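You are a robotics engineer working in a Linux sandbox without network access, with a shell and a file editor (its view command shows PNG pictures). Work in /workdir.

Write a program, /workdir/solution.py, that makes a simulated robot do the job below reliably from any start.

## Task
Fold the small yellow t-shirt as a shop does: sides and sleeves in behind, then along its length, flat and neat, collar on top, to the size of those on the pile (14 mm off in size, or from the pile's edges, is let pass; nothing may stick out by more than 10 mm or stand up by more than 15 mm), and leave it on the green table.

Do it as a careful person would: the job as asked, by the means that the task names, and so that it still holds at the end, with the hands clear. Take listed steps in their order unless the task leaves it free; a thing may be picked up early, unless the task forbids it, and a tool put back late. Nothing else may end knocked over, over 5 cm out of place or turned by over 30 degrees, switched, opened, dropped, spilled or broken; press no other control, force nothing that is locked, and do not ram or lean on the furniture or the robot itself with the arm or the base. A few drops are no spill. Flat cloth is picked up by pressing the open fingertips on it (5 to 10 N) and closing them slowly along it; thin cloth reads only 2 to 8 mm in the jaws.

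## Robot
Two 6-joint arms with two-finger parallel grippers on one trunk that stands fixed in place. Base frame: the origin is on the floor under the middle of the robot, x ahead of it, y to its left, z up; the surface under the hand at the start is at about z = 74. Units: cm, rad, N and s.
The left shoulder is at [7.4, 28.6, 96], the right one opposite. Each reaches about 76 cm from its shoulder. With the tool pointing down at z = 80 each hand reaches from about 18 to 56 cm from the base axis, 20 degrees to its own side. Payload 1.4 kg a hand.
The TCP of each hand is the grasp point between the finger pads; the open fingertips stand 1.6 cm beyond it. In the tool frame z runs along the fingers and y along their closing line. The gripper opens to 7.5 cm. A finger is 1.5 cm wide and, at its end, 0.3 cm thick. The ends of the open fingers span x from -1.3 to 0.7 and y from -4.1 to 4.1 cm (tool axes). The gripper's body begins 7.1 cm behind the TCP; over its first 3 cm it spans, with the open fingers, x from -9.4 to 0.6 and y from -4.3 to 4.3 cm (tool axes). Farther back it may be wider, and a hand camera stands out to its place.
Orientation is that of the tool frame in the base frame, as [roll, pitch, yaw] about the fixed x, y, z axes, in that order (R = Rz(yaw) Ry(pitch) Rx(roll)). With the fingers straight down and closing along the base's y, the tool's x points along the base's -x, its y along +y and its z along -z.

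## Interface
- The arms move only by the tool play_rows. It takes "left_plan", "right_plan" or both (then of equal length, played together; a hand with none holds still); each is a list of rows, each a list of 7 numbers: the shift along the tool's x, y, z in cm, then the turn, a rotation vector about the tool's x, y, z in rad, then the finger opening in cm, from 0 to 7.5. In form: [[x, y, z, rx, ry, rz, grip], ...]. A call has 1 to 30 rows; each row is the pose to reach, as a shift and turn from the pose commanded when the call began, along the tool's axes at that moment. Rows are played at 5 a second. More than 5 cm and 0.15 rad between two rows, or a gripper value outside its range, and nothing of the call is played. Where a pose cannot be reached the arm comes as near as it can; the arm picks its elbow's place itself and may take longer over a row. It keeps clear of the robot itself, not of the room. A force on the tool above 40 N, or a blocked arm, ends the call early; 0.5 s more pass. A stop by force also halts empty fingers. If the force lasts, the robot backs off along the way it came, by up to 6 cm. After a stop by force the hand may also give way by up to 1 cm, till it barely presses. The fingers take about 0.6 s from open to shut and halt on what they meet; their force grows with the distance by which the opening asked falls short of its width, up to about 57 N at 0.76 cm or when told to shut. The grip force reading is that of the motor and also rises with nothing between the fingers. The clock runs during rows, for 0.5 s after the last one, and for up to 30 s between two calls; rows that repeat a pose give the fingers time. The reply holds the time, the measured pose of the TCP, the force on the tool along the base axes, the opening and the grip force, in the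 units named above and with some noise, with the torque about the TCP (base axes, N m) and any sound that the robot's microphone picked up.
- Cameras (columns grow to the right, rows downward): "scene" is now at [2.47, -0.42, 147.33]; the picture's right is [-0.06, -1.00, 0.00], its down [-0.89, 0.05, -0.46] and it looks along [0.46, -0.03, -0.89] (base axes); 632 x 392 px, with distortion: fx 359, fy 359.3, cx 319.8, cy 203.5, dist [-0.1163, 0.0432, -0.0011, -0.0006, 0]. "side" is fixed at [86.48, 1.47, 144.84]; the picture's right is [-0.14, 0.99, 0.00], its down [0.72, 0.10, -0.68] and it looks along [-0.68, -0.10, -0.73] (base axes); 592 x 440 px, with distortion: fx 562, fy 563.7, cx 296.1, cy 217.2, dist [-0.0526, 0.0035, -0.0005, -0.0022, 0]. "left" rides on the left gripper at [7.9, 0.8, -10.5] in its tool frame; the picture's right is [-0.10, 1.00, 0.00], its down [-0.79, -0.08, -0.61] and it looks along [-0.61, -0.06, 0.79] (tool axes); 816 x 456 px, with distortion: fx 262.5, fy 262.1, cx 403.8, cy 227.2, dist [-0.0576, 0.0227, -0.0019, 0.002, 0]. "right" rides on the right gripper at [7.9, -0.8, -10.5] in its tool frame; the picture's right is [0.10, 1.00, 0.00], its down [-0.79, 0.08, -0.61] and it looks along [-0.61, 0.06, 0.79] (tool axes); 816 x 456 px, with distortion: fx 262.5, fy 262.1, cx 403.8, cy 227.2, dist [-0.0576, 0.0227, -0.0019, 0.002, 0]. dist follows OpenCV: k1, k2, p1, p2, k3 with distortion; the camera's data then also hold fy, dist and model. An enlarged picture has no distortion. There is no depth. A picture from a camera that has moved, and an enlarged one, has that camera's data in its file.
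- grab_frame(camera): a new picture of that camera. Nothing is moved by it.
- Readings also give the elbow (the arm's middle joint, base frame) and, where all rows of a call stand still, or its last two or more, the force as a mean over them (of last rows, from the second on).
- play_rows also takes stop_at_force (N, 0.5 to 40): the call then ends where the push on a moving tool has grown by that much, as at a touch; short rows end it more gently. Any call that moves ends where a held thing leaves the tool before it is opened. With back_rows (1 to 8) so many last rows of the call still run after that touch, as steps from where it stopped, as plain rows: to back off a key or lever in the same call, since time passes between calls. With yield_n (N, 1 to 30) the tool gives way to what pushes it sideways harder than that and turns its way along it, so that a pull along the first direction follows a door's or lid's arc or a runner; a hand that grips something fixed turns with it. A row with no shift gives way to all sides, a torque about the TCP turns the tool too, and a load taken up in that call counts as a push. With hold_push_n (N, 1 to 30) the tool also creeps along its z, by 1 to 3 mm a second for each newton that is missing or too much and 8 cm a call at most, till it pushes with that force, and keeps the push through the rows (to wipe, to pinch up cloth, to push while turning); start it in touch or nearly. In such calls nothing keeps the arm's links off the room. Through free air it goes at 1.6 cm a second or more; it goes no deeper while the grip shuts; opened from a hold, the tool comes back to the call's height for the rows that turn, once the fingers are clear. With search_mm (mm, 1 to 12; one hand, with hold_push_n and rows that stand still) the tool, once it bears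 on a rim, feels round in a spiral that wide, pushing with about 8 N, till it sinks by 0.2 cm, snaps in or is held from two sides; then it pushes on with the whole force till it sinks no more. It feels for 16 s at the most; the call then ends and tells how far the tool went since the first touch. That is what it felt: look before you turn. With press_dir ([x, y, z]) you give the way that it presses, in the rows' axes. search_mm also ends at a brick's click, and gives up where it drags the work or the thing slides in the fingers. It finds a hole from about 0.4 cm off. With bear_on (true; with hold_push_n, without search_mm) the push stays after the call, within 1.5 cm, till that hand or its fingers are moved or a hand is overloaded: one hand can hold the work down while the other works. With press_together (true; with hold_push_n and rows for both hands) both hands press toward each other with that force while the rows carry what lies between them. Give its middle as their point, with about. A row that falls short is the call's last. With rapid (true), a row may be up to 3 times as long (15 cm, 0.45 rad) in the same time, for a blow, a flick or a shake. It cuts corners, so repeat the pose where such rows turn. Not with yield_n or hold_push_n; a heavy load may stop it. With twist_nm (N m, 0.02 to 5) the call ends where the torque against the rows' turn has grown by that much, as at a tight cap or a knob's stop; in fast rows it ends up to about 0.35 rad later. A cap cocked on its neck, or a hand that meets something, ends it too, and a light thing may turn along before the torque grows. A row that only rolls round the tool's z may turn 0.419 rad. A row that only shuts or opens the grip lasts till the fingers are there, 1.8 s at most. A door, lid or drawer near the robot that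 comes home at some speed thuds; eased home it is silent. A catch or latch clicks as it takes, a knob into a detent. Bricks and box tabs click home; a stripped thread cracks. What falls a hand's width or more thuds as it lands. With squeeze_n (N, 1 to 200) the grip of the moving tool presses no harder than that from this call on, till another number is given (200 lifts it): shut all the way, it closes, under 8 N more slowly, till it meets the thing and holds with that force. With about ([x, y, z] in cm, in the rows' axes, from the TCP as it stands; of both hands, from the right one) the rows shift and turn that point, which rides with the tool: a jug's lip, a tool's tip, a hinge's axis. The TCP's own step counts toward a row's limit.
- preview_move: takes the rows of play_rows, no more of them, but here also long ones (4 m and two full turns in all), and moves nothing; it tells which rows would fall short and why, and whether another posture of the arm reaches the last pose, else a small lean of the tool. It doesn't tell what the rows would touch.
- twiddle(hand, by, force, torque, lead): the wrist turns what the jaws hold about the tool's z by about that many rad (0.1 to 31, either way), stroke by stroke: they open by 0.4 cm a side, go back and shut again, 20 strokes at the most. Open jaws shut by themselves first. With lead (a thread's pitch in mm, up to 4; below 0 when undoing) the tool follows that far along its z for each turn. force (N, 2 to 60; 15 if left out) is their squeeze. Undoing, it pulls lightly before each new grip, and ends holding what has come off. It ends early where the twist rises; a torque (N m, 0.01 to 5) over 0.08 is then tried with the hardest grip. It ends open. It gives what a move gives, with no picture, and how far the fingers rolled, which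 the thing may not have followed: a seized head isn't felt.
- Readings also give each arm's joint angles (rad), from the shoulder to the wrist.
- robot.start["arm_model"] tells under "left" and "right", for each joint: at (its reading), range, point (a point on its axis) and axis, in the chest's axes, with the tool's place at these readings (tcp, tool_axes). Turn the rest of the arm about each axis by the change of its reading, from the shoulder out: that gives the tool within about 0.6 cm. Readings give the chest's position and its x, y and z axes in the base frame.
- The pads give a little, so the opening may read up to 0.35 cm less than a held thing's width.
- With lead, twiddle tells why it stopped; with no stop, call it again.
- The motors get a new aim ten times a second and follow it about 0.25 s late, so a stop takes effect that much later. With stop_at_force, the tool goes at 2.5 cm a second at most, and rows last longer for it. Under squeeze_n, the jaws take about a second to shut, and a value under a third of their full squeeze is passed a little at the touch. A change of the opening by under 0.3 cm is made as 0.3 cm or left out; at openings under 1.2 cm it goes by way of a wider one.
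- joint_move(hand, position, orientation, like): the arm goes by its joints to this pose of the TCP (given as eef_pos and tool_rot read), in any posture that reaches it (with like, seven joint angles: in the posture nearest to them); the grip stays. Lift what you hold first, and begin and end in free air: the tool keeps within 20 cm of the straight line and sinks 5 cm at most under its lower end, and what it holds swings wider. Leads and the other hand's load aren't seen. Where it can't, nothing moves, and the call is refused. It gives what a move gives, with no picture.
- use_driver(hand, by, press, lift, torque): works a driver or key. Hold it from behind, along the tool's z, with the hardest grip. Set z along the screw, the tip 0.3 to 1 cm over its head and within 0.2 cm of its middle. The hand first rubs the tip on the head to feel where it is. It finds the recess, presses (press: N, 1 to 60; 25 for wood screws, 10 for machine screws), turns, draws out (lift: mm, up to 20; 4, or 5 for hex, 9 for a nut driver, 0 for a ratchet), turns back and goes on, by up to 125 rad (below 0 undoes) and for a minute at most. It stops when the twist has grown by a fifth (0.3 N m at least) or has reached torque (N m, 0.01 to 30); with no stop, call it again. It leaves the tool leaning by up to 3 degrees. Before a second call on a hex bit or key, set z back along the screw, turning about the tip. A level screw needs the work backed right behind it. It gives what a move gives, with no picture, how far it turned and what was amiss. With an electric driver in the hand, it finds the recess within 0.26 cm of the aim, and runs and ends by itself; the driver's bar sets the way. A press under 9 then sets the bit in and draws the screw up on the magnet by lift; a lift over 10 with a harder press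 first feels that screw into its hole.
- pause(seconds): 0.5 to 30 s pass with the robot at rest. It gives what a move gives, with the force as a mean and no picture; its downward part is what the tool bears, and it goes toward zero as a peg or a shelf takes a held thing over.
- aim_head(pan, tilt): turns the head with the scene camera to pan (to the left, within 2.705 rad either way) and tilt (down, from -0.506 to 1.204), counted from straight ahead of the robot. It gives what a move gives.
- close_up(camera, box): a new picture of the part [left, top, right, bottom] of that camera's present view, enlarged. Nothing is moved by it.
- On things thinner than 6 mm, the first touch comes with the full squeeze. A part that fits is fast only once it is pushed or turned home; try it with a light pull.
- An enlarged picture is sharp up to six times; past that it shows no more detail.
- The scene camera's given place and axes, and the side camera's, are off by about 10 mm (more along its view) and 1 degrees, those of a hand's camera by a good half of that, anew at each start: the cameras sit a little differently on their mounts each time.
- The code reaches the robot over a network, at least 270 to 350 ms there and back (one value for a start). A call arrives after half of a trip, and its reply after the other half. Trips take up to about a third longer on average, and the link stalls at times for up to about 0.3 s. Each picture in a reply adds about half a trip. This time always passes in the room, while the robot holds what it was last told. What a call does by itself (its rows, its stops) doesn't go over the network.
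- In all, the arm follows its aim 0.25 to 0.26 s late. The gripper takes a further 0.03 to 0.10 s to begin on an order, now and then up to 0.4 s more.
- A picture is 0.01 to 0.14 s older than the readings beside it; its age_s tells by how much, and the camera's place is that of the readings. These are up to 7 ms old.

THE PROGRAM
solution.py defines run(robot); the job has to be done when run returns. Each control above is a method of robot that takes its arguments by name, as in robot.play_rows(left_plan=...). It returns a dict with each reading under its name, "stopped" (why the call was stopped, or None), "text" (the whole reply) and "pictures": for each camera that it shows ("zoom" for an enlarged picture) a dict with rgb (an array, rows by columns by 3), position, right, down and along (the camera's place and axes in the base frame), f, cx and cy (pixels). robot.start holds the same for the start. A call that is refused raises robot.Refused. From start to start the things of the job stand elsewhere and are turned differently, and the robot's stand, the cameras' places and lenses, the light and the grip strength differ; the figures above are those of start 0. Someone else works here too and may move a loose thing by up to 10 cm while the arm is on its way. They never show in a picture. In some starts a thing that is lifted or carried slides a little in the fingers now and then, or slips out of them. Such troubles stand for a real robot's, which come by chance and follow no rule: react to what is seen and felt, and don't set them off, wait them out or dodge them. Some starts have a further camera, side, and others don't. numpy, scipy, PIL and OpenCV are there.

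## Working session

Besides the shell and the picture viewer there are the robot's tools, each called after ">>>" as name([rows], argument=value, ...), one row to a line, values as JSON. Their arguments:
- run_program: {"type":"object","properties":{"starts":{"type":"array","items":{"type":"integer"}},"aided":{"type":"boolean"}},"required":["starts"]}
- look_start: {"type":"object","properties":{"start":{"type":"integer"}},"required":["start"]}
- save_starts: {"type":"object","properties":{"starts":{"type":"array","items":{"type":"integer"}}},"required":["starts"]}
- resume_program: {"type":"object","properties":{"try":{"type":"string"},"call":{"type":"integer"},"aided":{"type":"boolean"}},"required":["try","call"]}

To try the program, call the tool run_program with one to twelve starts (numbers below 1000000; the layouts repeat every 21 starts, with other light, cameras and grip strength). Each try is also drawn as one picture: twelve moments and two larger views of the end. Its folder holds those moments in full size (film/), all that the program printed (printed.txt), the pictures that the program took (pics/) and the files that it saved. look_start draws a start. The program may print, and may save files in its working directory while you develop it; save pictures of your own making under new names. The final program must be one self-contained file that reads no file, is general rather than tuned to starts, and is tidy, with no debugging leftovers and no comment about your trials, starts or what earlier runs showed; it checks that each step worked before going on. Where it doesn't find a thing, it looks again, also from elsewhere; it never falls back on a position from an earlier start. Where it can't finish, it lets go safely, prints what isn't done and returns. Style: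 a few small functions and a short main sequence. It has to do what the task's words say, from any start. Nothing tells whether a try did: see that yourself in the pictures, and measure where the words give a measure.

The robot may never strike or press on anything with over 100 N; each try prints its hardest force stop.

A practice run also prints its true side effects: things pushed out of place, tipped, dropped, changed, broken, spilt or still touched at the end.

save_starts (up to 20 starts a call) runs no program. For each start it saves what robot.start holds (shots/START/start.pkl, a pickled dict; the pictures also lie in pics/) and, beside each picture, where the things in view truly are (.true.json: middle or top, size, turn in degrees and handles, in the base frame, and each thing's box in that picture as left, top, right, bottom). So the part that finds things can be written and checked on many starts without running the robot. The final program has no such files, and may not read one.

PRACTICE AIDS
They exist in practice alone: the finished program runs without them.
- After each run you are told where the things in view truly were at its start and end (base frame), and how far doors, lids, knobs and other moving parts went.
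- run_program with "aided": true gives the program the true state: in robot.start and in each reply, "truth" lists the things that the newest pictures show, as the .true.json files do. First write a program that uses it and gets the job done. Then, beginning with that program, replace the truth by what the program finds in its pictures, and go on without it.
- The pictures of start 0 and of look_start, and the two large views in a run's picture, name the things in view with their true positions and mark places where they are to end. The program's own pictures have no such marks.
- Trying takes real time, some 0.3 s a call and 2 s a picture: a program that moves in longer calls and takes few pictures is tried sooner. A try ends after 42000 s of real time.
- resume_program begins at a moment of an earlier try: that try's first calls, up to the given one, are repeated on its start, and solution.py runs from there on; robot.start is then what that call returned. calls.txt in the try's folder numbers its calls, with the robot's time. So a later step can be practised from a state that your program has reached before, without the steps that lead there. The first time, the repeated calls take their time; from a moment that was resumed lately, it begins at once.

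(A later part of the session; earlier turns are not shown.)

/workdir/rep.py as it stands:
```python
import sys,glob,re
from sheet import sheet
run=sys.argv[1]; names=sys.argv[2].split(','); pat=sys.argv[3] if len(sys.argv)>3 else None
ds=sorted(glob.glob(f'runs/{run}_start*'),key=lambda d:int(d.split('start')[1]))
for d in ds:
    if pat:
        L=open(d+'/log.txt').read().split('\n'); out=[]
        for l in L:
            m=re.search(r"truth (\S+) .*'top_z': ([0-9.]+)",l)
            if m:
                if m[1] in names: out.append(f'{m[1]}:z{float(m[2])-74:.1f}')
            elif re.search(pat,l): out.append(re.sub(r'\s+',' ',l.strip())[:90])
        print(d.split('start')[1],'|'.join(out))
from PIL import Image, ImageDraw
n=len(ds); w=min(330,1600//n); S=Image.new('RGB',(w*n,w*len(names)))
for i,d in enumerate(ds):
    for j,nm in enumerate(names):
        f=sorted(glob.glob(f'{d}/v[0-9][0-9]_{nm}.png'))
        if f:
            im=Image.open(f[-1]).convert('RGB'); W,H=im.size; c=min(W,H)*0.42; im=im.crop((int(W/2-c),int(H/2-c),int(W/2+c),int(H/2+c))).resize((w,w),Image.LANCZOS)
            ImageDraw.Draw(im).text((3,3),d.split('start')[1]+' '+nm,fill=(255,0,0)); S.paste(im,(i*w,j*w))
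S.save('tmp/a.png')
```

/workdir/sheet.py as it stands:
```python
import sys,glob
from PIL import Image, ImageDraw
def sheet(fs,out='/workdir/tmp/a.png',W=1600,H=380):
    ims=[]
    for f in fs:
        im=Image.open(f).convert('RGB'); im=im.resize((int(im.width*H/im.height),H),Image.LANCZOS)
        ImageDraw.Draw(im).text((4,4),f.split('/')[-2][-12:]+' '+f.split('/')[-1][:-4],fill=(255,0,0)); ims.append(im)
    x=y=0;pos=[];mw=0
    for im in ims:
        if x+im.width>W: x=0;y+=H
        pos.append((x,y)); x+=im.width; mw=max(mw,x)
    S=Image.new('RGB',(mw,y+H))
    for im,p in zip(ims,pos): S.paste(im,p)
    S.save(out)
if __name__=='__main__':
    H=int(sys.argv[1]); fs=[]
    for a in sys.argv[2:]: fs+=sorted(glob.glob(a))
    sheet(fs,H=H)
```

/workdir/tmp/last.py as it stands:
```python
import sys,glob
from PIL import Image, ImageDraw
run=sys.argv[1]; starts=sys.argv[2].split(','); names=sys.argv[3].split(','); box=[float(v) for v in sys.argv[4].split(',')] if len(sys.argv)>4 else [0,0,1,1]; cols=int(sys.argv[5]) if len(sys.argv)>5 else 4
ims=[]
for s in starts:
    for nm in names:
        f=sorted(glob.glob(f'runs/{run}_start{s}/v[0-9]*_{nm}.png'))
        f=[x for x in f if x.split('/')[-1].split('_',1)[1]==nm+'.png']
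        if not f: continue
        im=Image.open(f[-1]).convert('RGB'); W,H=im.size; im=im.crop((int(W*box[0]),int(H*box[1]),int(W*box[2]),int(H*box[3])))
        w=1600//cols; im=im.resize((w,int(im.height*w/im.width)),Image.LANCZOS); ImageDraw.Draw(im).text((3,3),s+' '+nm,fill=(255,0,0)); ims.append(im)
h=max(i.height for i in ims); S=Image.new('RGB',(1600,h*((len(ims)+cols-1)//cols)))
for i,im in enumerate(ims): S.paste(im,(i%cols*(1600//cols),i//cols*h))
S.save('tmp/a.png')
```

>>> run_program(starts=[1,0,5,3,15,7,6,13,19,17,10,11], aided=true)

```text
start 1: the program ran to its end; ended at 396 s after 284 calls; force stops 0; side effects: lt tee is still touched; picture: runs/016_start1/film.png
truly, at the start (base frame, cm): green table top [59.0, -30.0, 74.0], turned -90.0 degrees; small yellow t-shirt middle [46.5, -22.3, 74.2], its own corners (two of the hem, then the upper outer ends) [[30.6, -38.5, 74.2], [26.4, -11.9, 74.5], [51.8, -0.3, 74.3], [58.4, -41.6, 74.3]], the middle of its top edge [62.3, -19.8, 74.2], 100% lying open
truly, at the end (base frame, cm): green table top [59.0, -30.0, 74.0], turned -90.0 degrees; small yellow t-shirt middle [56.7, -2.3, 74.8], its own corners (two of the hem, then the upper outer ends) [[38.5, -5.5, 74.9], [39.3, 4.0, 75.4], [63.4, -5.7, 76.9], [65.6, -0.3, 74.8]], the middle of its top edge [72.6, -3.8, 74.2], 57% lying open

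start 0: the program ran to its end; ended at 418 s after 282 calls; force stops 0; side effects: lt tee is still touched; picture: runs/016_start0/film.png
truly, at the start (base frame, cm): green table top [64.0, -30.0, 74.0], turned -90.0 degrees; small yellow t-shirt middle [52.1, -21.9, 74.2], its own corners (two of the hem, then the upper outer ends) [[35.4, -37.2, 74.2], [32.5, -10.4, 74.5], [58.6, -0.2, 74.3], [63.0, -41.7, 74.3]], the middle of its top edge [68.1, -20.2, 74.2], 100% lying open; folded teal t-shirt middle [41.4, -57.4, 77.0], turned -83.0 degrees; folded white t-shirt middle [42.6, -57.6, 75.0], turned -85.0 degrees
truly, at the end (base frame, cm): green table top [64.0, -30.0, 74.0], turned -90.0 degrees; small yellow t-shirt middle [60.1, -4.5, 74.8], its own corners (two of the hem, then the upper outer ends) [[42.2, -6.1, 75.1], [43.4, 3.4, 75.1], [67.5, -7.4, 76.4], [70.1, -4.5, 74.6]], the middle of its top edge [75.4, -7.2, 74.2], 59% lying open

start 5: the program ran to its end; ended at 401 s after 275 calls; force stops 0; side effects: none; picture: runs/016_start5/film.png
truly, at the start (base frame, cm): green table top [69.0, -30.0, 74.0], turned -90.0 degrees; small yellow t-shirt middle [57.2, -22.2, 74.2], its own corners (two of the hem, then the upper outer ends) [[40.0, -37.0, 74.2], [38.0, -10.1, 74.5], [64.3, -0.7, 74.3], [67.5, -42.4, 74.3]], the middle of its top edge [73.2, -21.0, 74.2], 100% lying open
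truly, at the end (base frame, cm): green table top [69.0, -30.0, 74.0], turned -90.0 degrees; small yellow t-shirt middle [49.7, 1.8, 75.4], its own corners (two of the hem, then the upper outer ends) [[40.6, -2.9, 75.1], [40.6, 6.7, 75.2], [50.0, 1.0, 74.5], [47.0, 2.1, 75.5]], the middle of its top edge [49.9, 5.4, 77.5], 31% lying open; folded teal t-shirt middle [49.2, -58.6, 77.0], turned -105.0 degrees; folded white t-shirt middle [49.7, -60.4, 75.0], turned -107.0 degrees

start 3: the program ran to its end; ended at 382 s after 249 calls; force stops 0; side effects: none; picture: runs/016_start3/film.png
truly, at the start (base frame, cm): green table top [64.0, -20.0, 74.0], turned -90.0 degrees; small yellow t-shirt middle [52.7, -7.8, 74.2], its own corners (two of the hem, then the upper outer ends) [[33.0, -19.0, 74.2], [36.2, 7.7, 74.5], [63.9, 11.9, 74.3], [58.9, -29.7, 74.3]], the middle of its top edge [68.6, -9.8, 74.2], 100% lying open
truly, at the end (base frame, cm): green table top [64.0, -20.0, 74.0], turned -90.0 degrees; small yellow t-shirt middle [45.5, 1.5, 75.2], its own corners (two of the hem, then the upper outer ends) [[36.9, -5.0, 75.4], [37.7, 6.5, 75.5], [43.5, 5.4, 74.5], [44.3, 1.2, 74.5]], the middle of its top edge [38.0, 0.7, 74.6], 32% lying open; folded teal t-shirt middle [50.2, -47.1, 77.0], turned -120.0 degrees; folded white t-shirt middle [50.5, -48.2, 75.0], turned -123.0 degrees

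start 15: the program ran to its end; ended at 403 s after 279 calls; force stops 0; side effects: lt tee is still touched; picture: runs/016_start15/film.png
truly, at the start (base frame, cm): green table top [59.0, -20.0, 74.0], turned -90.0 degrees; small yellow t-shirt middle [45.2, -10.2, 74.2], its own corners (two of the hem, then the upper outer ends) [[28.9, -25.9, 74.2], [25.4, 0.8, 74.5], [51.1, 11.7, 74.3], [56.6, -29.7, 74.3]], the middle of its top edge [61.1, -8.1, 74.2], 100% lying open; folded teal t-shirt middle [38.4, -41.5, 77.0], turned -92.0 degrees; folded white t-shirt middle [39.2, -42.6, 75.0], turned -94.0 degrees
truly, at the end (base frame, cm): green table top [59.0, -20.0, 74.0], turned -90.0 degrees; small yellow t-shirt middle [59.3, -2.3, 74.8], its own corners (two of the hem, then the upper outer ends) [[40.6, -0.8, 74.8], [44.8, 8.1, 75.4], [66.6, -5.8, 76.1], [68.4, -4.2, 74.5]], the middle of its top edge [73.2, -8.9, 74.2], 60% lying open; folded teal t-shirt middle [38.4, -41.5, 77.0], turned -92.0 degrees; folded white t-shirt middle [39.2, -42.6, 75.0], turned -94.0 degrees

start 7: the program ran to its end; ended at 419 s after 282 calls; force stops 0; side effects: lt tee is still touched; picture: runs/016_start7/film.png
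truly, at the start (base frame, cm): green table top [64.0, -20.0, 74.0], turned -90.0 degrees; small yellow t-shirt middle [51.5, -11.9, 74.2], its own corners (two of the hem, then the upper outer ends) [[33.7, -25.9, 74.2], [32.8, 1.0, 74.5], [59.6, 9.3, 74.3], [60.9, -32.5, 74.3]], the middle of its top edge [67.5, -11.4, 74.2], 100% lying open
truly, at the end (base frame, cm): green table top [64.0, -20.0, 74.0], turned -90.0 degrees; small yellow t-shirt middle [57.1, 0.5, 74.8], its own corners (two of the hem, then the upper outer ends) [[39.0, -2.7, 75.6], [40.4, 8.6, 74.8], [64.3, -1.9, 75.7], [67.6, -4.3, 75.4]], the middle of its top edge [72.5, -1.4, 74.4], 62% lying open

start 6: the program ran to its end; ended at 395 s after 279 calls; force stops 0; side effects: lt tee is still touched; picture: runs/016_start6/film.png
truly, at the start (base frame, cm): green table top [69.0, -30.0, 74.0], turned -90.0 degrees; small yellow t-shirt middle [57.9, -21.1, 74.2], its own corners (two of the hem, then the upper outer ends) [[43.3, -38.4, 74.2], [37.2, -12.2, 74.5], [61.7, 1.2, 74.3], [71.3, -39.5, 74.3]], the middle of its top edge [73.6, -17.4, 74.2], 100% lying open; folded teal t-shirt middle [48.0, -54.6, 77.0], turned -101.0 degrees; folded white t-shirt middle [48.6, -56.3, 75.0], turned -104.0 degrees
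truly, at the end (base frame, cm): green table top [69.0, -30.0, 74.0], turned -90.0 degrees; small yellow t-shirt middle [59.0, 1.5, 74.7], its own corners (two of the hem, then the upper outer ends) [[41.3, -1.4, 75.6], [42.1, 6.9, 75.6], [66.4, 1.7, 76.6], [68.2, 1.6, 74.7]], the middle of its top edge [74.0, -0.6, 74.2], 61% lying open

start 13: the program ran to its end; ended at 398 s after 265 calls; force stops 0; side effects: none; picture: runs/016_start13/film.png
truly, at the start (base frame, cm): green table top [64.0, -20.0, 74.0], turned -90.0 degrees; small yellow t-shirt middle [54.9, -9.4, 74.2], its own corners (two of the hem, then the upper outer ends) [[35.6, -21.4, 74.2], [37.8, 5.4, 74.5], [65.2, 10.7, 74.3], [62.0, -31.0, 74.3]], the middle of its top edge [70.9, -10.7, 74.2], 100% lying open
truly, at the end (base frame, cm): green table top [64.0, -20.0, 74.0], turned -90.0 degrees; small yellow t-shirt middle [43.0, -3.2, 75.4], its own corners (two of the hem, then the upper outer ends) [[32.5, -4.9, 75.7], [35.0, 3.8, 74.8], [46.6, -2.7, 74.6], [42.8, -3.2, 74.5]], the middle of its top edge [35.7, -2.4, 74.6], 32% lying open; folded teal t-shirt middle [55.6, -51.1, 77.0], turned -79.0 degrees

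start 19: the program ran to its end; ended at 418 s after 298 calls; force stops 0; side effects: lt tee is still touched; picture: runs/016_start19/film.png
truly, at the start (base frame, cm): green table top [59.0, -20.0, 74.0], turned -90.0 degrees; small yellow t-shirt middle [46.1, -10.9, 74.2], its own corners (two of the hem, then the upper outer ends) [[27.8, -24.3, 74.2], [27.9, 2.6, 74.5], [54.9, 10.0, 74.3], [54.8, -31.8, 74.3]], the middle of its top edge [62.1, -11.0, 74.2], 100% lying open; folded teal t-shirt middle [45.8, -46.3, 77.0], turned -70.0 degrees; folded white t-shirt middle [46.9, -46.2, 75.0], turned -73.0 degrees
truly, at the end (base frame, cm): green table top [59.0, -20.0, 74.0], turned -90.0 degrees; small yellow t-shirt middle [55.8, -4.7, 74.8], its own corners (two of the hem, then the upper outer ends) [[37.1, -8.7, 74.8], [38.7, 1.7, 75.7], [64.0, -7.7, 75.9], [64.3, -2.6, 74.8]], the middle of its top edge [71.5, -6.8, 74.2], 59% lying open; folded teal t-shirt middle [45.8, -46.3, 77.0], turned -70.0 degrees; folded white t-shirt middle [46.9, -46.2, 75.0], turned -73.0 degrees

start 17: the program ran to its end; ended at 392 s after 269 calls; force stops 0; side effects: none; picture: runs/016_start17/film.png
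truly, at the start (base frame, cm): green table top [64.0, -20.0, 74.0], turned -90.0 degrees; small yellow t-shirt middle [56.2, -8.6, 74.2], its own corners (two of the hem, then the upper outer ends) [[37.4, -21.3, 74.2], [38.6, 5.6, 74.5], [65.8, 11.9, 74.3], [64.0, -29.9, 74.3]], the middle of its top edge [72.2, -9.3, 74.2], 100% lying open; folded teal t-shirt middle [42.1, -50.4, 77.0], turned -87.0 degrees
truly, at the end (base frame, cm): green table top [64.0, -20.0, 74.0], turned -90.0 degrees; small yellow t-shirt middle [45.6, -6.9, 75.4], its own corners (two of the hem, then the upper outer ends) [[36.0, -9.9, 74.8], [38.4, -0.6, 75.7], [49.1, -1.9, 74.9], [45.8, -11.7, 75.2]], the middle of its top edge [37.3, -7.0, 74.7], 32% lying open; folded teal t-shirt middle [42.1, -50.4, 77.0], turned -87.0 degrees; folded white t-shirt middle [43.1, -51.1, 75.0], turned -90.0 degrees

start 10: the program ran to its end; ended at 443 s after 308 calls; force stops 0; side effects: none; picture: runs/016_start10/film.png
truly, at the start (base frame, cm): green table top [69.0, -25.0, 74.0], turned -90.0 degrees; small yellow t-shirt middle [60.0, -14.9, 74.2], its own corners (two of the hem, then the upper outer ends) [[41.0, -27.3, 74.2], [42.6, -0.4, 74.5], [70.0, 5.4, 74.3], [67.4, -36.3, 74.3]], the middle of its top edge [76.0, -15.9, 74.2], 100% lying open; folded teal t-shirt middle [51.1, -51.1, 77.0], turned -101.0 degrees; folded white t-shirt middle [51.8, -52.8, 75.0], turned -104.0 degrees
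truly, at the end (base frame, cm): green table top [69.0, -25.0, 74.0], turned -90.0 degrees; small yellow t-shirt middle [46.7, 1.6, 75.7], its own corners (two of the hem, then the upper outer ends) [[37.2, -1.8, 75.6], [38.4, 10.0, 75.6], [45.7, 7.4, 74.6], [48.2, -1.8, 74.5]], the middle of its top edge [47.0, 0.9, 77.3], 33% lying open; folded teal t-shirt middle [51.1, -51.1, 77.0], turned -101.0 degrees; folded white t-shirt middle [51.8, -52.8, 75.0], turned -104.0 degrees

start 11: the program ran to its end; ended at 422 s after 288 calls; force stops 0; side effects: lt tee is still touched; picture: runs/016_start11/film.png
truly, at the start (base frame, cm): green table top [69.0, -30.0, 74.0], turned -90.0 degrees; small yellow t-shirt middle [55.9, -21.4, 74.2], its own corners (two of the hem, then the upper outer ends) [[40.6, -38.1, 74.2], [35.5, -11.7, 74.5], [60.6, 0.8, 74.3], [68.5, -40.3, 74.3]], the middle of its top edge [71.7, -18.4, 74.2], 100% lying open; folded teal t-shirt middle [47.9, -51.8, 77.0], turned -85.0 degrees; folded white t-shirt middle [49.1, -52.3, 75.0], turned -87.0 degrees
truly, at the end (base frame, cm): green table top [69.0, -30.0, 74.0], turned -90.0 degrees; small yellow t-shirt middle [59.5, 1.5, 74.8], its own corners (two of the hem, then the upper outer ends) [[43.3, -2.8, 75.5], [41.6, 3.3, 75.6], [68.7, 3.0, 75.9], [70.2, -0.4, 75.2]], the middle of its top edge [74.7, 4.3, 74.2], 64% lying open
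```

```bash
cd /workdir; for s in 1 0 5 3 15 7 6 13 19 17 10 11; do echo -n "$s: "; grep -E "^LAB|TRY|RELOOK (lab|C)|LOST" runs/016_start$s/log.txt | sed -E "s/ +/ /g; s/LAB //; s/RELOOK (lab|C) \[ ?([0-9.]+).*/x=\2/; s/\['|'\]|'|,//g; s/TRY //; s/right/r/; s/left/l/" | tr '\n' '|'; echo; done; python3 rep.py 016 L,lab,E_top,E
```

```text
1:  R 0 r| L 0 r| x=27.6|0 [0.24 0.26]|3 [0.18 0.0]|6 [0.18 0.0]|1 [0.0 0.0]| x=33.21|4 [0.0 0.27]|7 [0.0 0.4]|2 [0.0 0.35]|5 [0.0 0.24]| x=38.51| E 0 []| E 1 r| E 2 r| E 3 r|LOST|
0:  R 0 r| L 0 r| x=27.73|1 [0.21 0.24]|4 [0.21 0.17]|7 [0.17 0.35]|2 [0.17 0.21]| x=32.03|5 [0.0 0.32]|0 [0.0 0.28]|3 [0.0 0.28]|6 [0.0 0.24]| x=38.74| E 0 r| E 1 r| E 2 r| E 3 r|LOST|
5:  R 0 r| L 0 r| x=27.48|2 [0.33 0.34]|5 [0.31 0.0]|0 [0.31 0.2]|3 [0.33 0.0]| x=32.03|6 [0.31 0.34]|1 [0.29 0.25]|4 [0.29 0.29]|7 [0.29 0.33]| x=36.43| E 0 []| E 1 l r|
3:  R 0 r| L 0 r| x=26.98|3 [0.26 0.22]|6 [0.22 0.0]|1 [0.22 0.0]|4 [0.26 0.0]| x=32.84|7 [0.33 0.41]|2 [0.41 0.41]|5 [0.22 0.33]|0 [0.22 0.22]| x=36.77| E 0 l r|
15:  R 0 r| L 0 r| x=27.26|4 [0.24 0.24]|7 [0.32 0.59]|2 [0.35 0.38]|5 [0.0 0.24]| x=31.91|0 [0.17 0.14]|3 [0.17 0.32]|6 [0.17 0.35]|1 [0.0 0.38]| x=36.91| E 0 r| E 1 r| E 2 r| E 3 r|LOST|
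7:  R 0 r| L 0 r| x=27.13|5 [0.2 0.2]|0 [0.19 0.22]|3 [0.2 0.14]|6 [0.17 0.0]| x=32.29|1 [0.2 0.31]|4 [0.2 0.24]|7 [0.36 0.37]|2 [0.2 0.37]| x=38.01| E 0 r| E 1 r| E 2 r| E 3 r|LOST|
6:  R 0 r| L 0 r| x=27.24|6 [0.25 0.37]|1 [0.28 0.15]|4 [0.19 0.15]|7 [0.34 0.25]| x=31.95|2 [0.37 0.4]|5 [0.15 0.0]|0 [0.19 0.19]|3 [0.0 0.0]| x=35.62| E 0 r| E 1 r| E 2 r| E 3 r|LOST|
13:  R 0 r| L 0 r| x=26.77|7 [0.33 0.27]|2 [0.39 0.18]|5 [0.27 0.0]|0 [0.0 0.0]| x=29.9|3 [0.0 0.0]|6 [0.0 0.0]|1 [0.0 0.18]|4 [0.0 0.18]| x=32.48| E 0 l| E 1 l r|
19:  R 0 r| L 0 r| x=28.06|0 [0.31 0.25]|3 [0.29 0.29]|6 [0.2 0.0]|1 [0.0 0.0]| x=34.12|4 [0.0 0.2]|7 [0.0 0.31]|2 [0.0 0.31]|5 [0.0 0.0]| x=37.25| E 0 r| E 1 r| E 2 r| E 3 r|LOST|
17:  R 0 r| L 0 r| x=28.03|1 [0.21 0.27]|4 [0.0 0.0]|7 [0.27 0.36]|2 [0.21 0.36]| x=31.18|5 [0.0 0.06]|0 [0.09 0.3]|3 [0.0 0.3]|6 [0.0 0.33]| x=35.79| E 0 r| E 1 r l|
10:  R 0 r| L 0 []| L 1 r| x=27.48|2 [0.35 0.35]|5 [0.19 0.24]|0 [0.16 0.24]|3 [0.0 0.24]| x=31.24|6 [0.05 0.3]|1 [0.16 0.27]|4 [0.0 0.24]|7 [0.19 0.3]| x=35.85| E 0 r| E 1 r| E 2 r| E 3 r l|
11:  R 0 r| L 0 r| x=27.24|3 [0.22 0.22]|6 [0.15 0.18]|1 [0.17 0.0]|4 [0.18 0.0]| x=33.25|7 [0.35 0.27]|2 [0.35 0.35]|5 [0.18 0.18]|0 [0.0 0.0]| x=39.72| E 0 l| E 1 l| E 2 l| E 3 l|LOST|
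```

View /workdir/tmp/a.png

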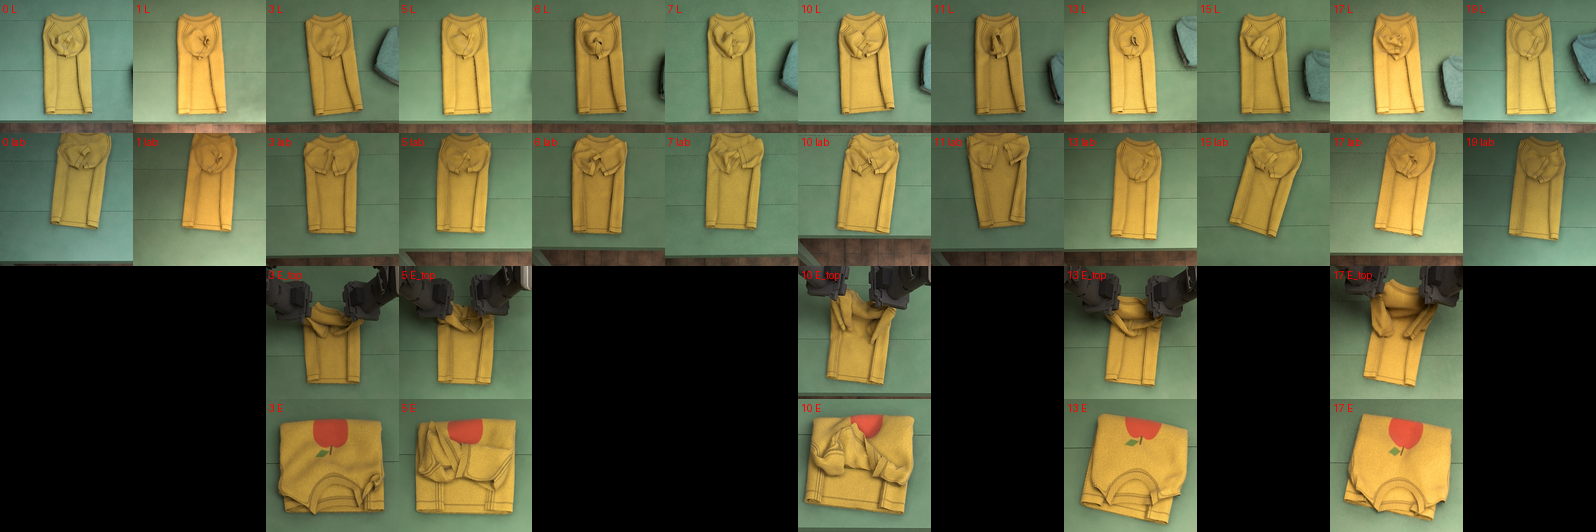

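```bash
cd /workdir
for s in 3 5 10 13 17; do echo == $s; sed -n '/^LAST/,$p' runs/016_start$s/log.txt | grep -E "LAST|PICK|HEM|TOP|END|FINAL|hover|truth E " | sed -E "s/np.float64//g; s/array//g; s/  */ /g; s/truth E .*'top_z': ([0-9.]+).*/z \1/" | cut -c1-150; done;  python3 tmp/last.py 016 3,5,10,13,17 E_top_side,E_held,E,E_side,Elow_right 0,0,1,1 5
```

```text
== 3
LAST [36.77 2.01 -0. 1. ] (50, 110) apex 6 spread 1.3 sweep True {'left': (8.046557821244868), 'right': (8.342693306811682)} {'left': (8.4816772419238
 PICK {'left': ([31.6 , 6.51]), 'right': ([32.16, -5.68])}
 HEM [38.27 1.47 0.01 1. ] 0.98 short -6.6
 TOP shift [-0.02 -0.05 0. 0. ] 0.92
 sight left Ehover at [43.27 7.52 77.1 ] off [ 0.31 -3.2 -2.9 ] turn [-0.1 0.2 -3.3] q 0.81 n 335
 sight right Ehover at [43.4 -3.34 76.6 ] off [ 0.52 1.76 -2.75] turn [ 2.5 5.5 -2.5] q 0.87 n 313
 END {'left': ([4.87, 7.86, 4.9 , 8. ]), 'right': ([ 4.4 , -6.78, 4.34, -6.79])}
 z 77.6
 FINAL rect [17.7 20. ] [-0.4 -9.72] [17.35 10.31]
== 5
LAST [36.43 2.52 -0.03 1. ] (50, 110) apex 6 spread 0.5 sweep True {'left': (8.035502441020986), 'right': (7.99304449141362)} {'left': (8.564260571173
 PICK {'left': ([31.18, 5.2 ]), 'right': ([31.32, -4.5 ])}
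 HEM [38.29 2.54 -0.03 1. ] 0.86 short -5.3
 TOP shift [-0.01 0.12 0. 0. ] 0.82
 sight left Ehover at [44.17 7.68 76.67] off [-2.73 -0.67 -3.21] turn [ 0.1 3.2 -3.7] q 0.76 n 207
 sight right Ehover at [43.38 -1.07 77.15] off [-4. 2.46 -4.03] turn [-0.6 2.9 -0.8] q 0.83 n 368
 END {'left': ([5.3 , 5.72, 5.32, 5.87]), 'right': ([ 5.02, -4.81, 5.18, -4.83])}
 z 79.8
 FINAL rect [18.7 17.9] [-0.44 -9.27] [17.55 9.4 ]
== 10
LAST [35.85 -0.18 -0.08 1. ] (50, 110) apex 11 spread 0.5 sweep True {'left': (8.141088792026236), 'right': (8.644451771560014)} {'left': (10.32365815
 PICK {'left': ([30.53, 4.95]), 'right': ([32.06, -6.08])}
 HEM [38.44 1.05 -0.13 1. ] 0.96 short -1.8
 TOP shift [-0.07 -0. 0.04 0. ] 1.0
 sight left Ehover at [44.63 6.13 77.3 ] off [ 0.07 -2.81 -2.91] turn [-1.7 0.7 -3.6] q 0.79 n 205
 sight right Ehover at [43.94 -4.64 77.17] off [ 1.23 -0.91 -0.56] turn [ 0.7 0.1 -2.8] q 0.92 n 309
 END {'left': ([6.03, 6.76, 5.97, 6.83]), 'right': ([ 4.52, -5.11, 4.44, -5.2 ])}
 z 80.0
 FINAL rect [19.4 18.5] [ 0.18 -8.92] [18.67 10.62]
== 13
LAST [32.48 -0.26 -0.05 1. ] (50, 110) apex 8 spread 1.3 sweep True {'left': (7.123797873055464), 'right': (7.923346435585837)} {'left': (7.6643263503
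 PICK {'left': ([32.08, 4.55]), 'right': ([31.86, -5.37])}
 HEM [34.9 -1.09 -0.03 1. ] 0.99 short -4.1
 TOP shift [-0.2 0.16 -0.05 0. ] 0.99
 sight left Ehover at [40.67 3.29 76.21] off [-0.26 -0.75 -3.29] turn [1.5 4.6 4.3] q 0.98 n 333
 sight right Ehover at [39.56 -5.55 75.35] off [-0.03 4.2 -3.12] turn [-2.1 -2.2 2.7] q 0.68 n 383
 END {'left': ([4.48, 5.99, 4.42, 5.98]), 'right': ([ 4.71, -6.51, 4.64, -6.54])}
 z 77.7
 FINAL rect [18.3 18.4] [ -1.81 -10.55] [18. 8.81]
== 17
LAST [35.79 -2.3 -0.14 1. ] (50, 110) apex 11 spread 1.3 sweep False {'left': (7.3567885670866255), 'right': (8.009607391175392)} {'left': (8.11734793
 PICK {'left': ([31.62, 5.44]), 'right': ([32.18, -6.16])}
 HEM [37.52 -1.96 -0.16 1. ] 0.98 short -6.9
 TOP shift [ 0.03 0.1 -0.01 0. ] 0.98
 sight left Ehover at [43.65 2.74 77.06] off [-1.15 1.98 -3.56] turn [-2.1 6.3 1.4] q 0.93 n 289
 sight right Ehover at [41.64 -9.25 77.42] off [ 0.14 4.36 -4.06] turn [1. 3.1 0.8] q 0.97 n 268
 END {'left': ([4.82, 6.89, 4.88, 6.91]), 'right': ([ 4.26, -7.19, 4.32, -7.3 ])}
 z 77.9
 FINAL rect [19.1 17.8] [ -0.44 -10.37] [17.4 8.76]
```

View /workdir/tmp/a.png

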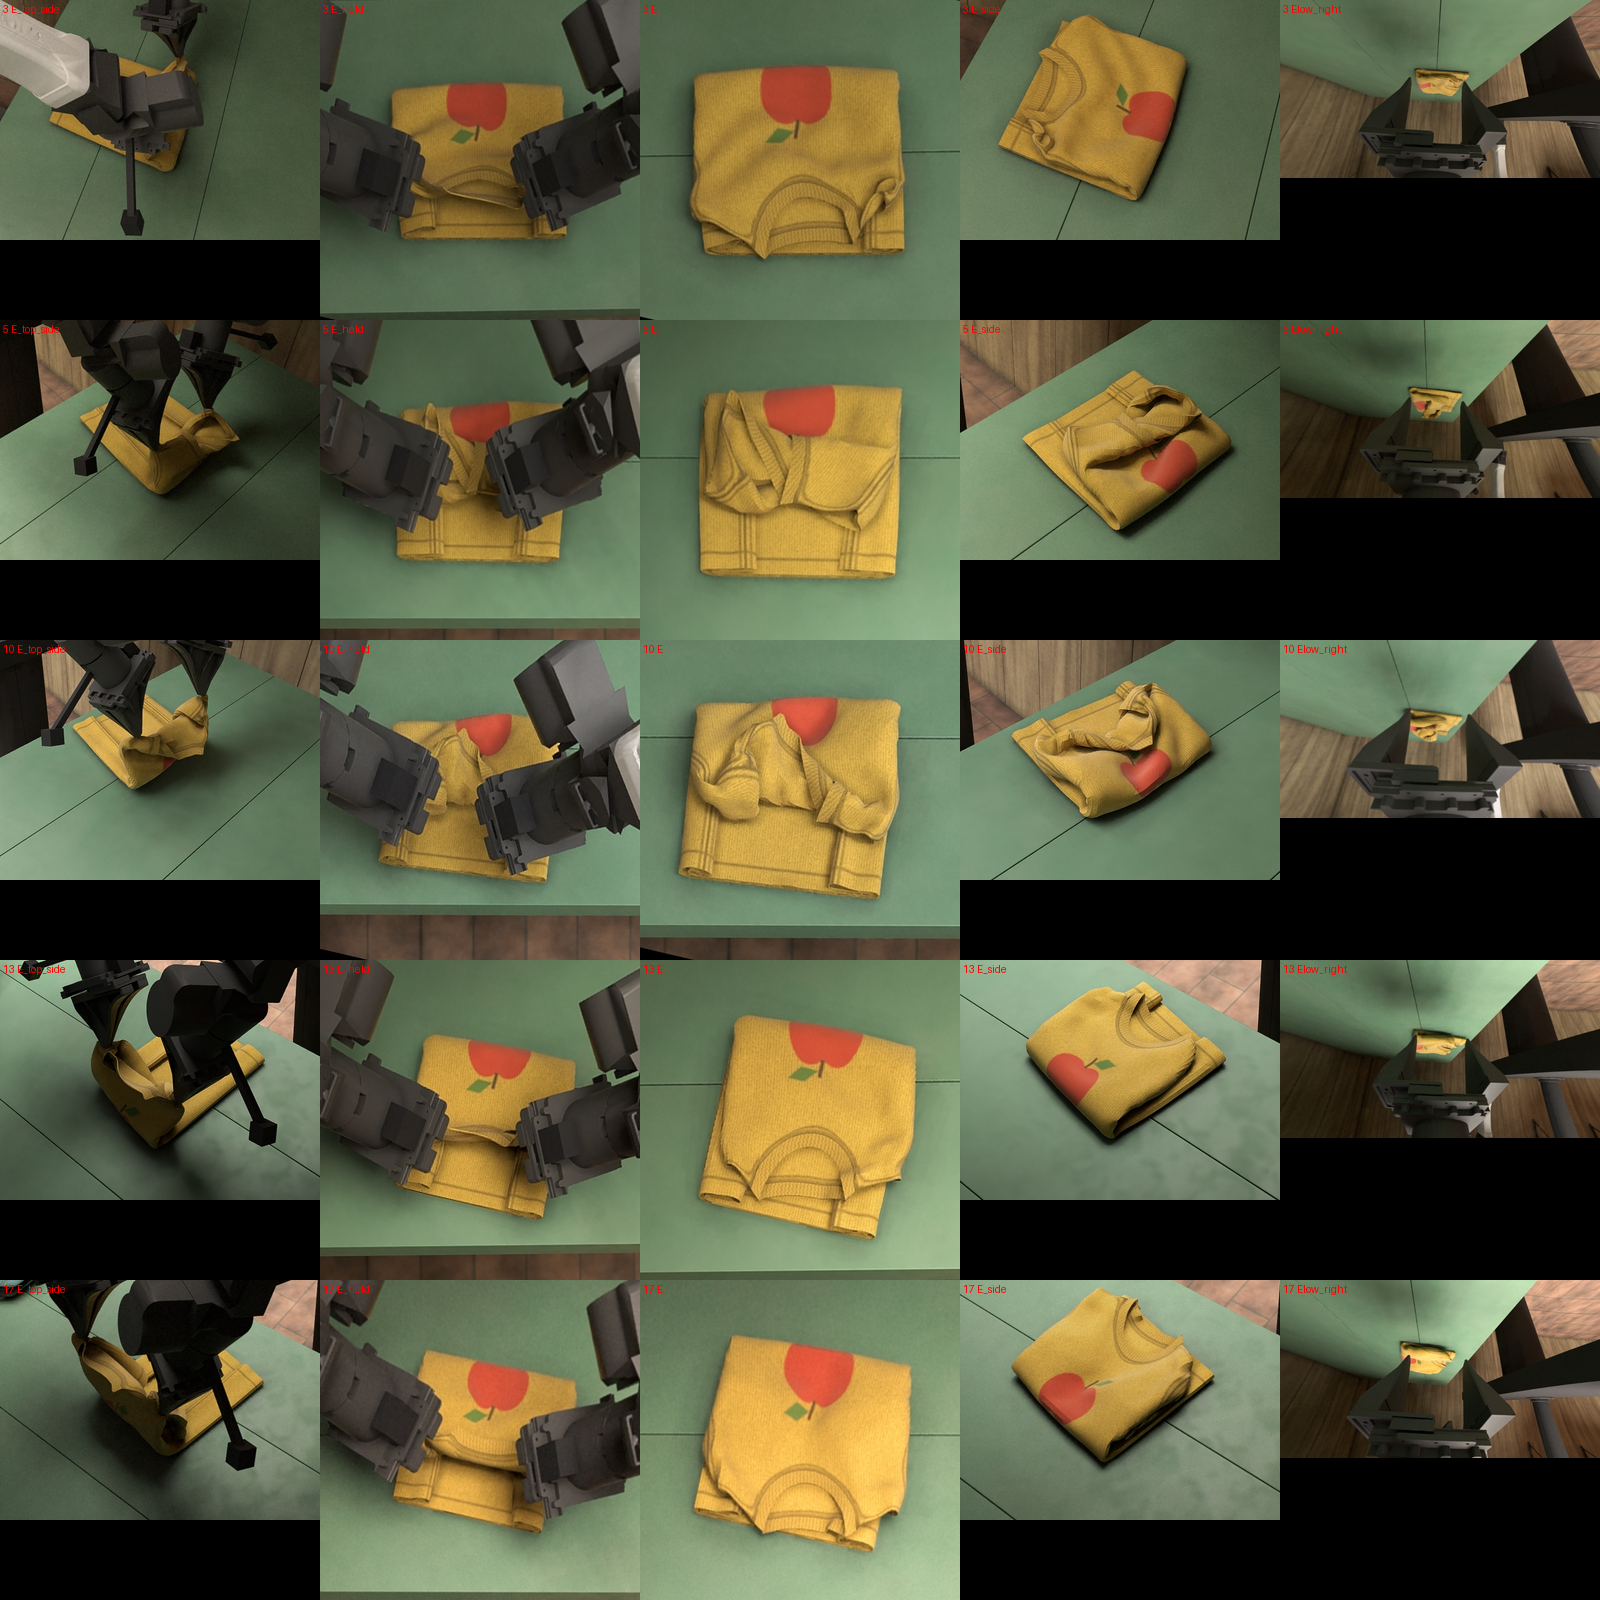

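```bash
cd /workdir && grep "truth E " runs/016_start13/log.txt; python3 rep.py 016 R,L 'DONE|HELD|^   END [-0-9]' | sed -E 's/ z [0-9.]+ LINE//g; s/HELD/H/g; s/ +nan//g; s/\] [01]\.[0-9]+/]/g' | cut -c1-300; python3 tmp/last.py 016 0,1,3,5,6,7,10,11,13,15,17,19 L 0.25,0.14,0.75,0.86 6
```

```text
   truth E {'corners': [[35.6, 7.4, 75.1], [31.7, -8.7, 75.0], [48.3, -12.5, 75.2], [51.2, 3.7, 75.4]], 'top_z': 77.7, 'own_corners': [[32.5, -4.9, 75.7], [35.0, 3.8, 74.8], [46.6, -2.7, 74.6], [42.8, -3.2, 74.5]], 'lies_open': 0.32, 'neck': [35.7, -2.4, 74.6]}
0 H 0.33 2.72 [10.21 8.23]|H 1.41 2.31 [8.49 8.08]|H 1.73 2.22 [7.84 8.09]|END -0.21 1.47|R:z2.8|DONE R [8.41 7.99]|H 0.5 2.57 [11.17 8.34]|H 1.58 2.17 [9.82 8.25]|H 2.41 1.9 [8.6 8.12]|H 2.89 1.78 [7.63 7.94]|END -0.53 1.59|L:z3.6|DONE L [8.21 8.16]
1 H 0.24 2.66 [10.26 8.21]|H 1.36 2.29 [8.52 8.14]|H 1.67 2.18 [7.85 8.09]|END -0.18 1.45|R:z2.4|DONE R [8.42 8.01]|H 0.25 2.59 [11.52 7.65]|H 1.54 2.07 [9.75 7.59]|H 2.53 1.68 [8.24 7.42]|END -0.24 1.69|L:z3.3|DONE L [8.54 7.63]
3 H 0.36 2.72 [9.45 8.25]|H 1.01 2.36 [8.48 8.18]|H 1.29 2.27 [7.75 8.12]|END -0.45 1.59|R:z2.3|DONE R [8.41 8.2 ]|H 0.1 2.6 [11.3 8.29]|H 1.15 2.21 [9.97 8.16]|H 2.19 1.88 [8.63 8.02]|H 2.59 1.8 [8.11 8. ]|END -0.21 1.62|L:z3.0|DONE L [8.46 8.08]
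5 H 0.46 2.55 [10.12 8.43]|H 1.55 2.09 [8.4 8.23]|H 1.61 2.04 [8.35 8.21]|H 1.84 1.99 [8.28 8.15]|END -0.7 1.81|R:z3.0|DONE R [8.46 7.92]|H 0.04 2.57 [10.43 7.89]|H 1.39 2.22 [8.75 7.82]|H 1.75 2.09 [8.53 7.74]|H 2.0 1.95 [8.22 7.67]|END -0.18 1.62|L:z3.0|DONE L [8.58 8.12]
6 H 0.31 2.81 [10.42 8.27]|H 1.6 2.45 [8.68 8.15]|H 1.89 2.33 [8.12 8.08]|END -0.31 1.53|R:z3.1|DONE R [8.55 8.01]|H 0.15 2.58 [11.83 8.33]|H 1.37 2.24 [10.5 8.23]|H 2.89 1.9 [8.52 8.03]|H 3.02 1.78 [8.08 7.99]|END -1.06 1.68|L:z3.6|DONE L [8.55 8.13]
7 H 0.38 2.76 [9.72 8.49]|H 1.19 2.43 [8.67 8.44]|H 1.52 2.31 [7.93 8.35]|END -0.27 1.54|R:z3.0|DONE R [8.49 8.34]|H 0.16 2.62 [11.35 8.26]|H 1.43 2.26 [9.84 8.1 ]|H 2.23 2.02 [8.66 8.06]|H 2.54 1.9 [8.46 7.92]|H 2.83 1.79 [7.78 7.91]|END -0.69 1.76|L:z4.0|DONE L [8.36 8.1 ]
10 H 0.52 2.69 [9.56 8.47]|H 1.07 2.54 [8.68 8.49]|H 1.39 2.37 [8.38 8.37]|H 1.77 2.21 [7.53 8.3 ]|END -0.26 1.56|R:z2.6|DONE R [8.11 8.5 ]|H 0.82 1.71 [9.07 7.53]|H 1.2 1.55 [8.69 7.51]|H 1.58 1.54 [8.5 7.57]|H 1.81 1.43 [8.23 7.52]|END -0.8 1.78|L:z3.4|DONE L [10.38 8.47]
11 H 0.37 2.67 [10.44 8.27]|H 1.6 2.24 [8.72 8.09]|H 1.89 2.1 [8.1 8.04]|END -0.4 1.56|R:z2.6|DONE R [8.7 8.03]|H 0.13 2.73 [11.58 7.7 ]|H 1.26 2.27 [10.06 7.69]|H 2.37 1.96 [8.45 7.55]|H 2.62 1.87 [8.41 7.48]|H 2.78 1.7 [7.9 7.47]|END -0.35 1.59|L:z3.8|DONE L [8.39 7.48]
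13 H 0.53 2.58 [8.96 7.99]|H 1.11 2.35 [8.58 7.98]|H 1.4 2.3 [8.34 7.95]|H 1.56 2.25 [7.81 7.97]|END -0.36 1.62|R:z2.8|DONE R [8.38 7.96]|H 0.16 2.61 [11.65 7.58]|H 1.36 2.17 [10.19 7.46]|H 2.52 1.84 [8.65 7.27]|H 2.84 1.75 [7.66 7.25]|END -0.68 1.72|L:z3.6|DONE L [7.7 7.2]
15 H 0.19 2.33 [10.16 8.26]|H 1.28 1.93 [8.67 8.05]|H 1.55 1.82 [8.15 8.01]|END -0.17 1.83|R:z2.3|DONE R [8.47 8. ]|H 0.3 2.68 [12.45 8.08]|H 1.4 2.26 [10.58 7.95]|H 2.57 1.81 [8.67 7.85]|H 3.07 1.73 [8.51 7.78]|H 3.28 1.57 [8.17 7.75]|END -0.72 1.7|L:z3.5|DONE L [8.59 8.11]
17 H 0.44 2.52 [9.97 7.95]|H 1.25 2.2 [8.72 7.88]|H 1.58 2.04 [8.08 7.86]|END -0.27 1.47|R:z2.6|DONE R [8.47 7.95]|H 0.41 2.69 [11. 7.69]|H 1.66 2.22 [9.66 7.5 ]|H 2.41 1.93 [8.73 7.42]|H 2.9 1.92 [7.8 7.47]|END -0.35 1.71|L:z3.5|DONE L [8.06 7.68]
19 H 0.27 2.4 [9.88 7.87]|H 1.33 2.12 [8.46 7.74]|H 1.56 2.06 [8.1 7.69]|END -0.33 1.69|R:z2.3|DONE R [8.42 7.78]|H 0.05 2.72 [10.34 8.01]|H 1.23 2.36 [8.75 7.95]|H 1.59 2.26 [8.69 7.93]|H 2.01 2.12 [7.69 7.84]|END -0.65 1.71|L:z2.6|DONE L [8.76 8.11]
```

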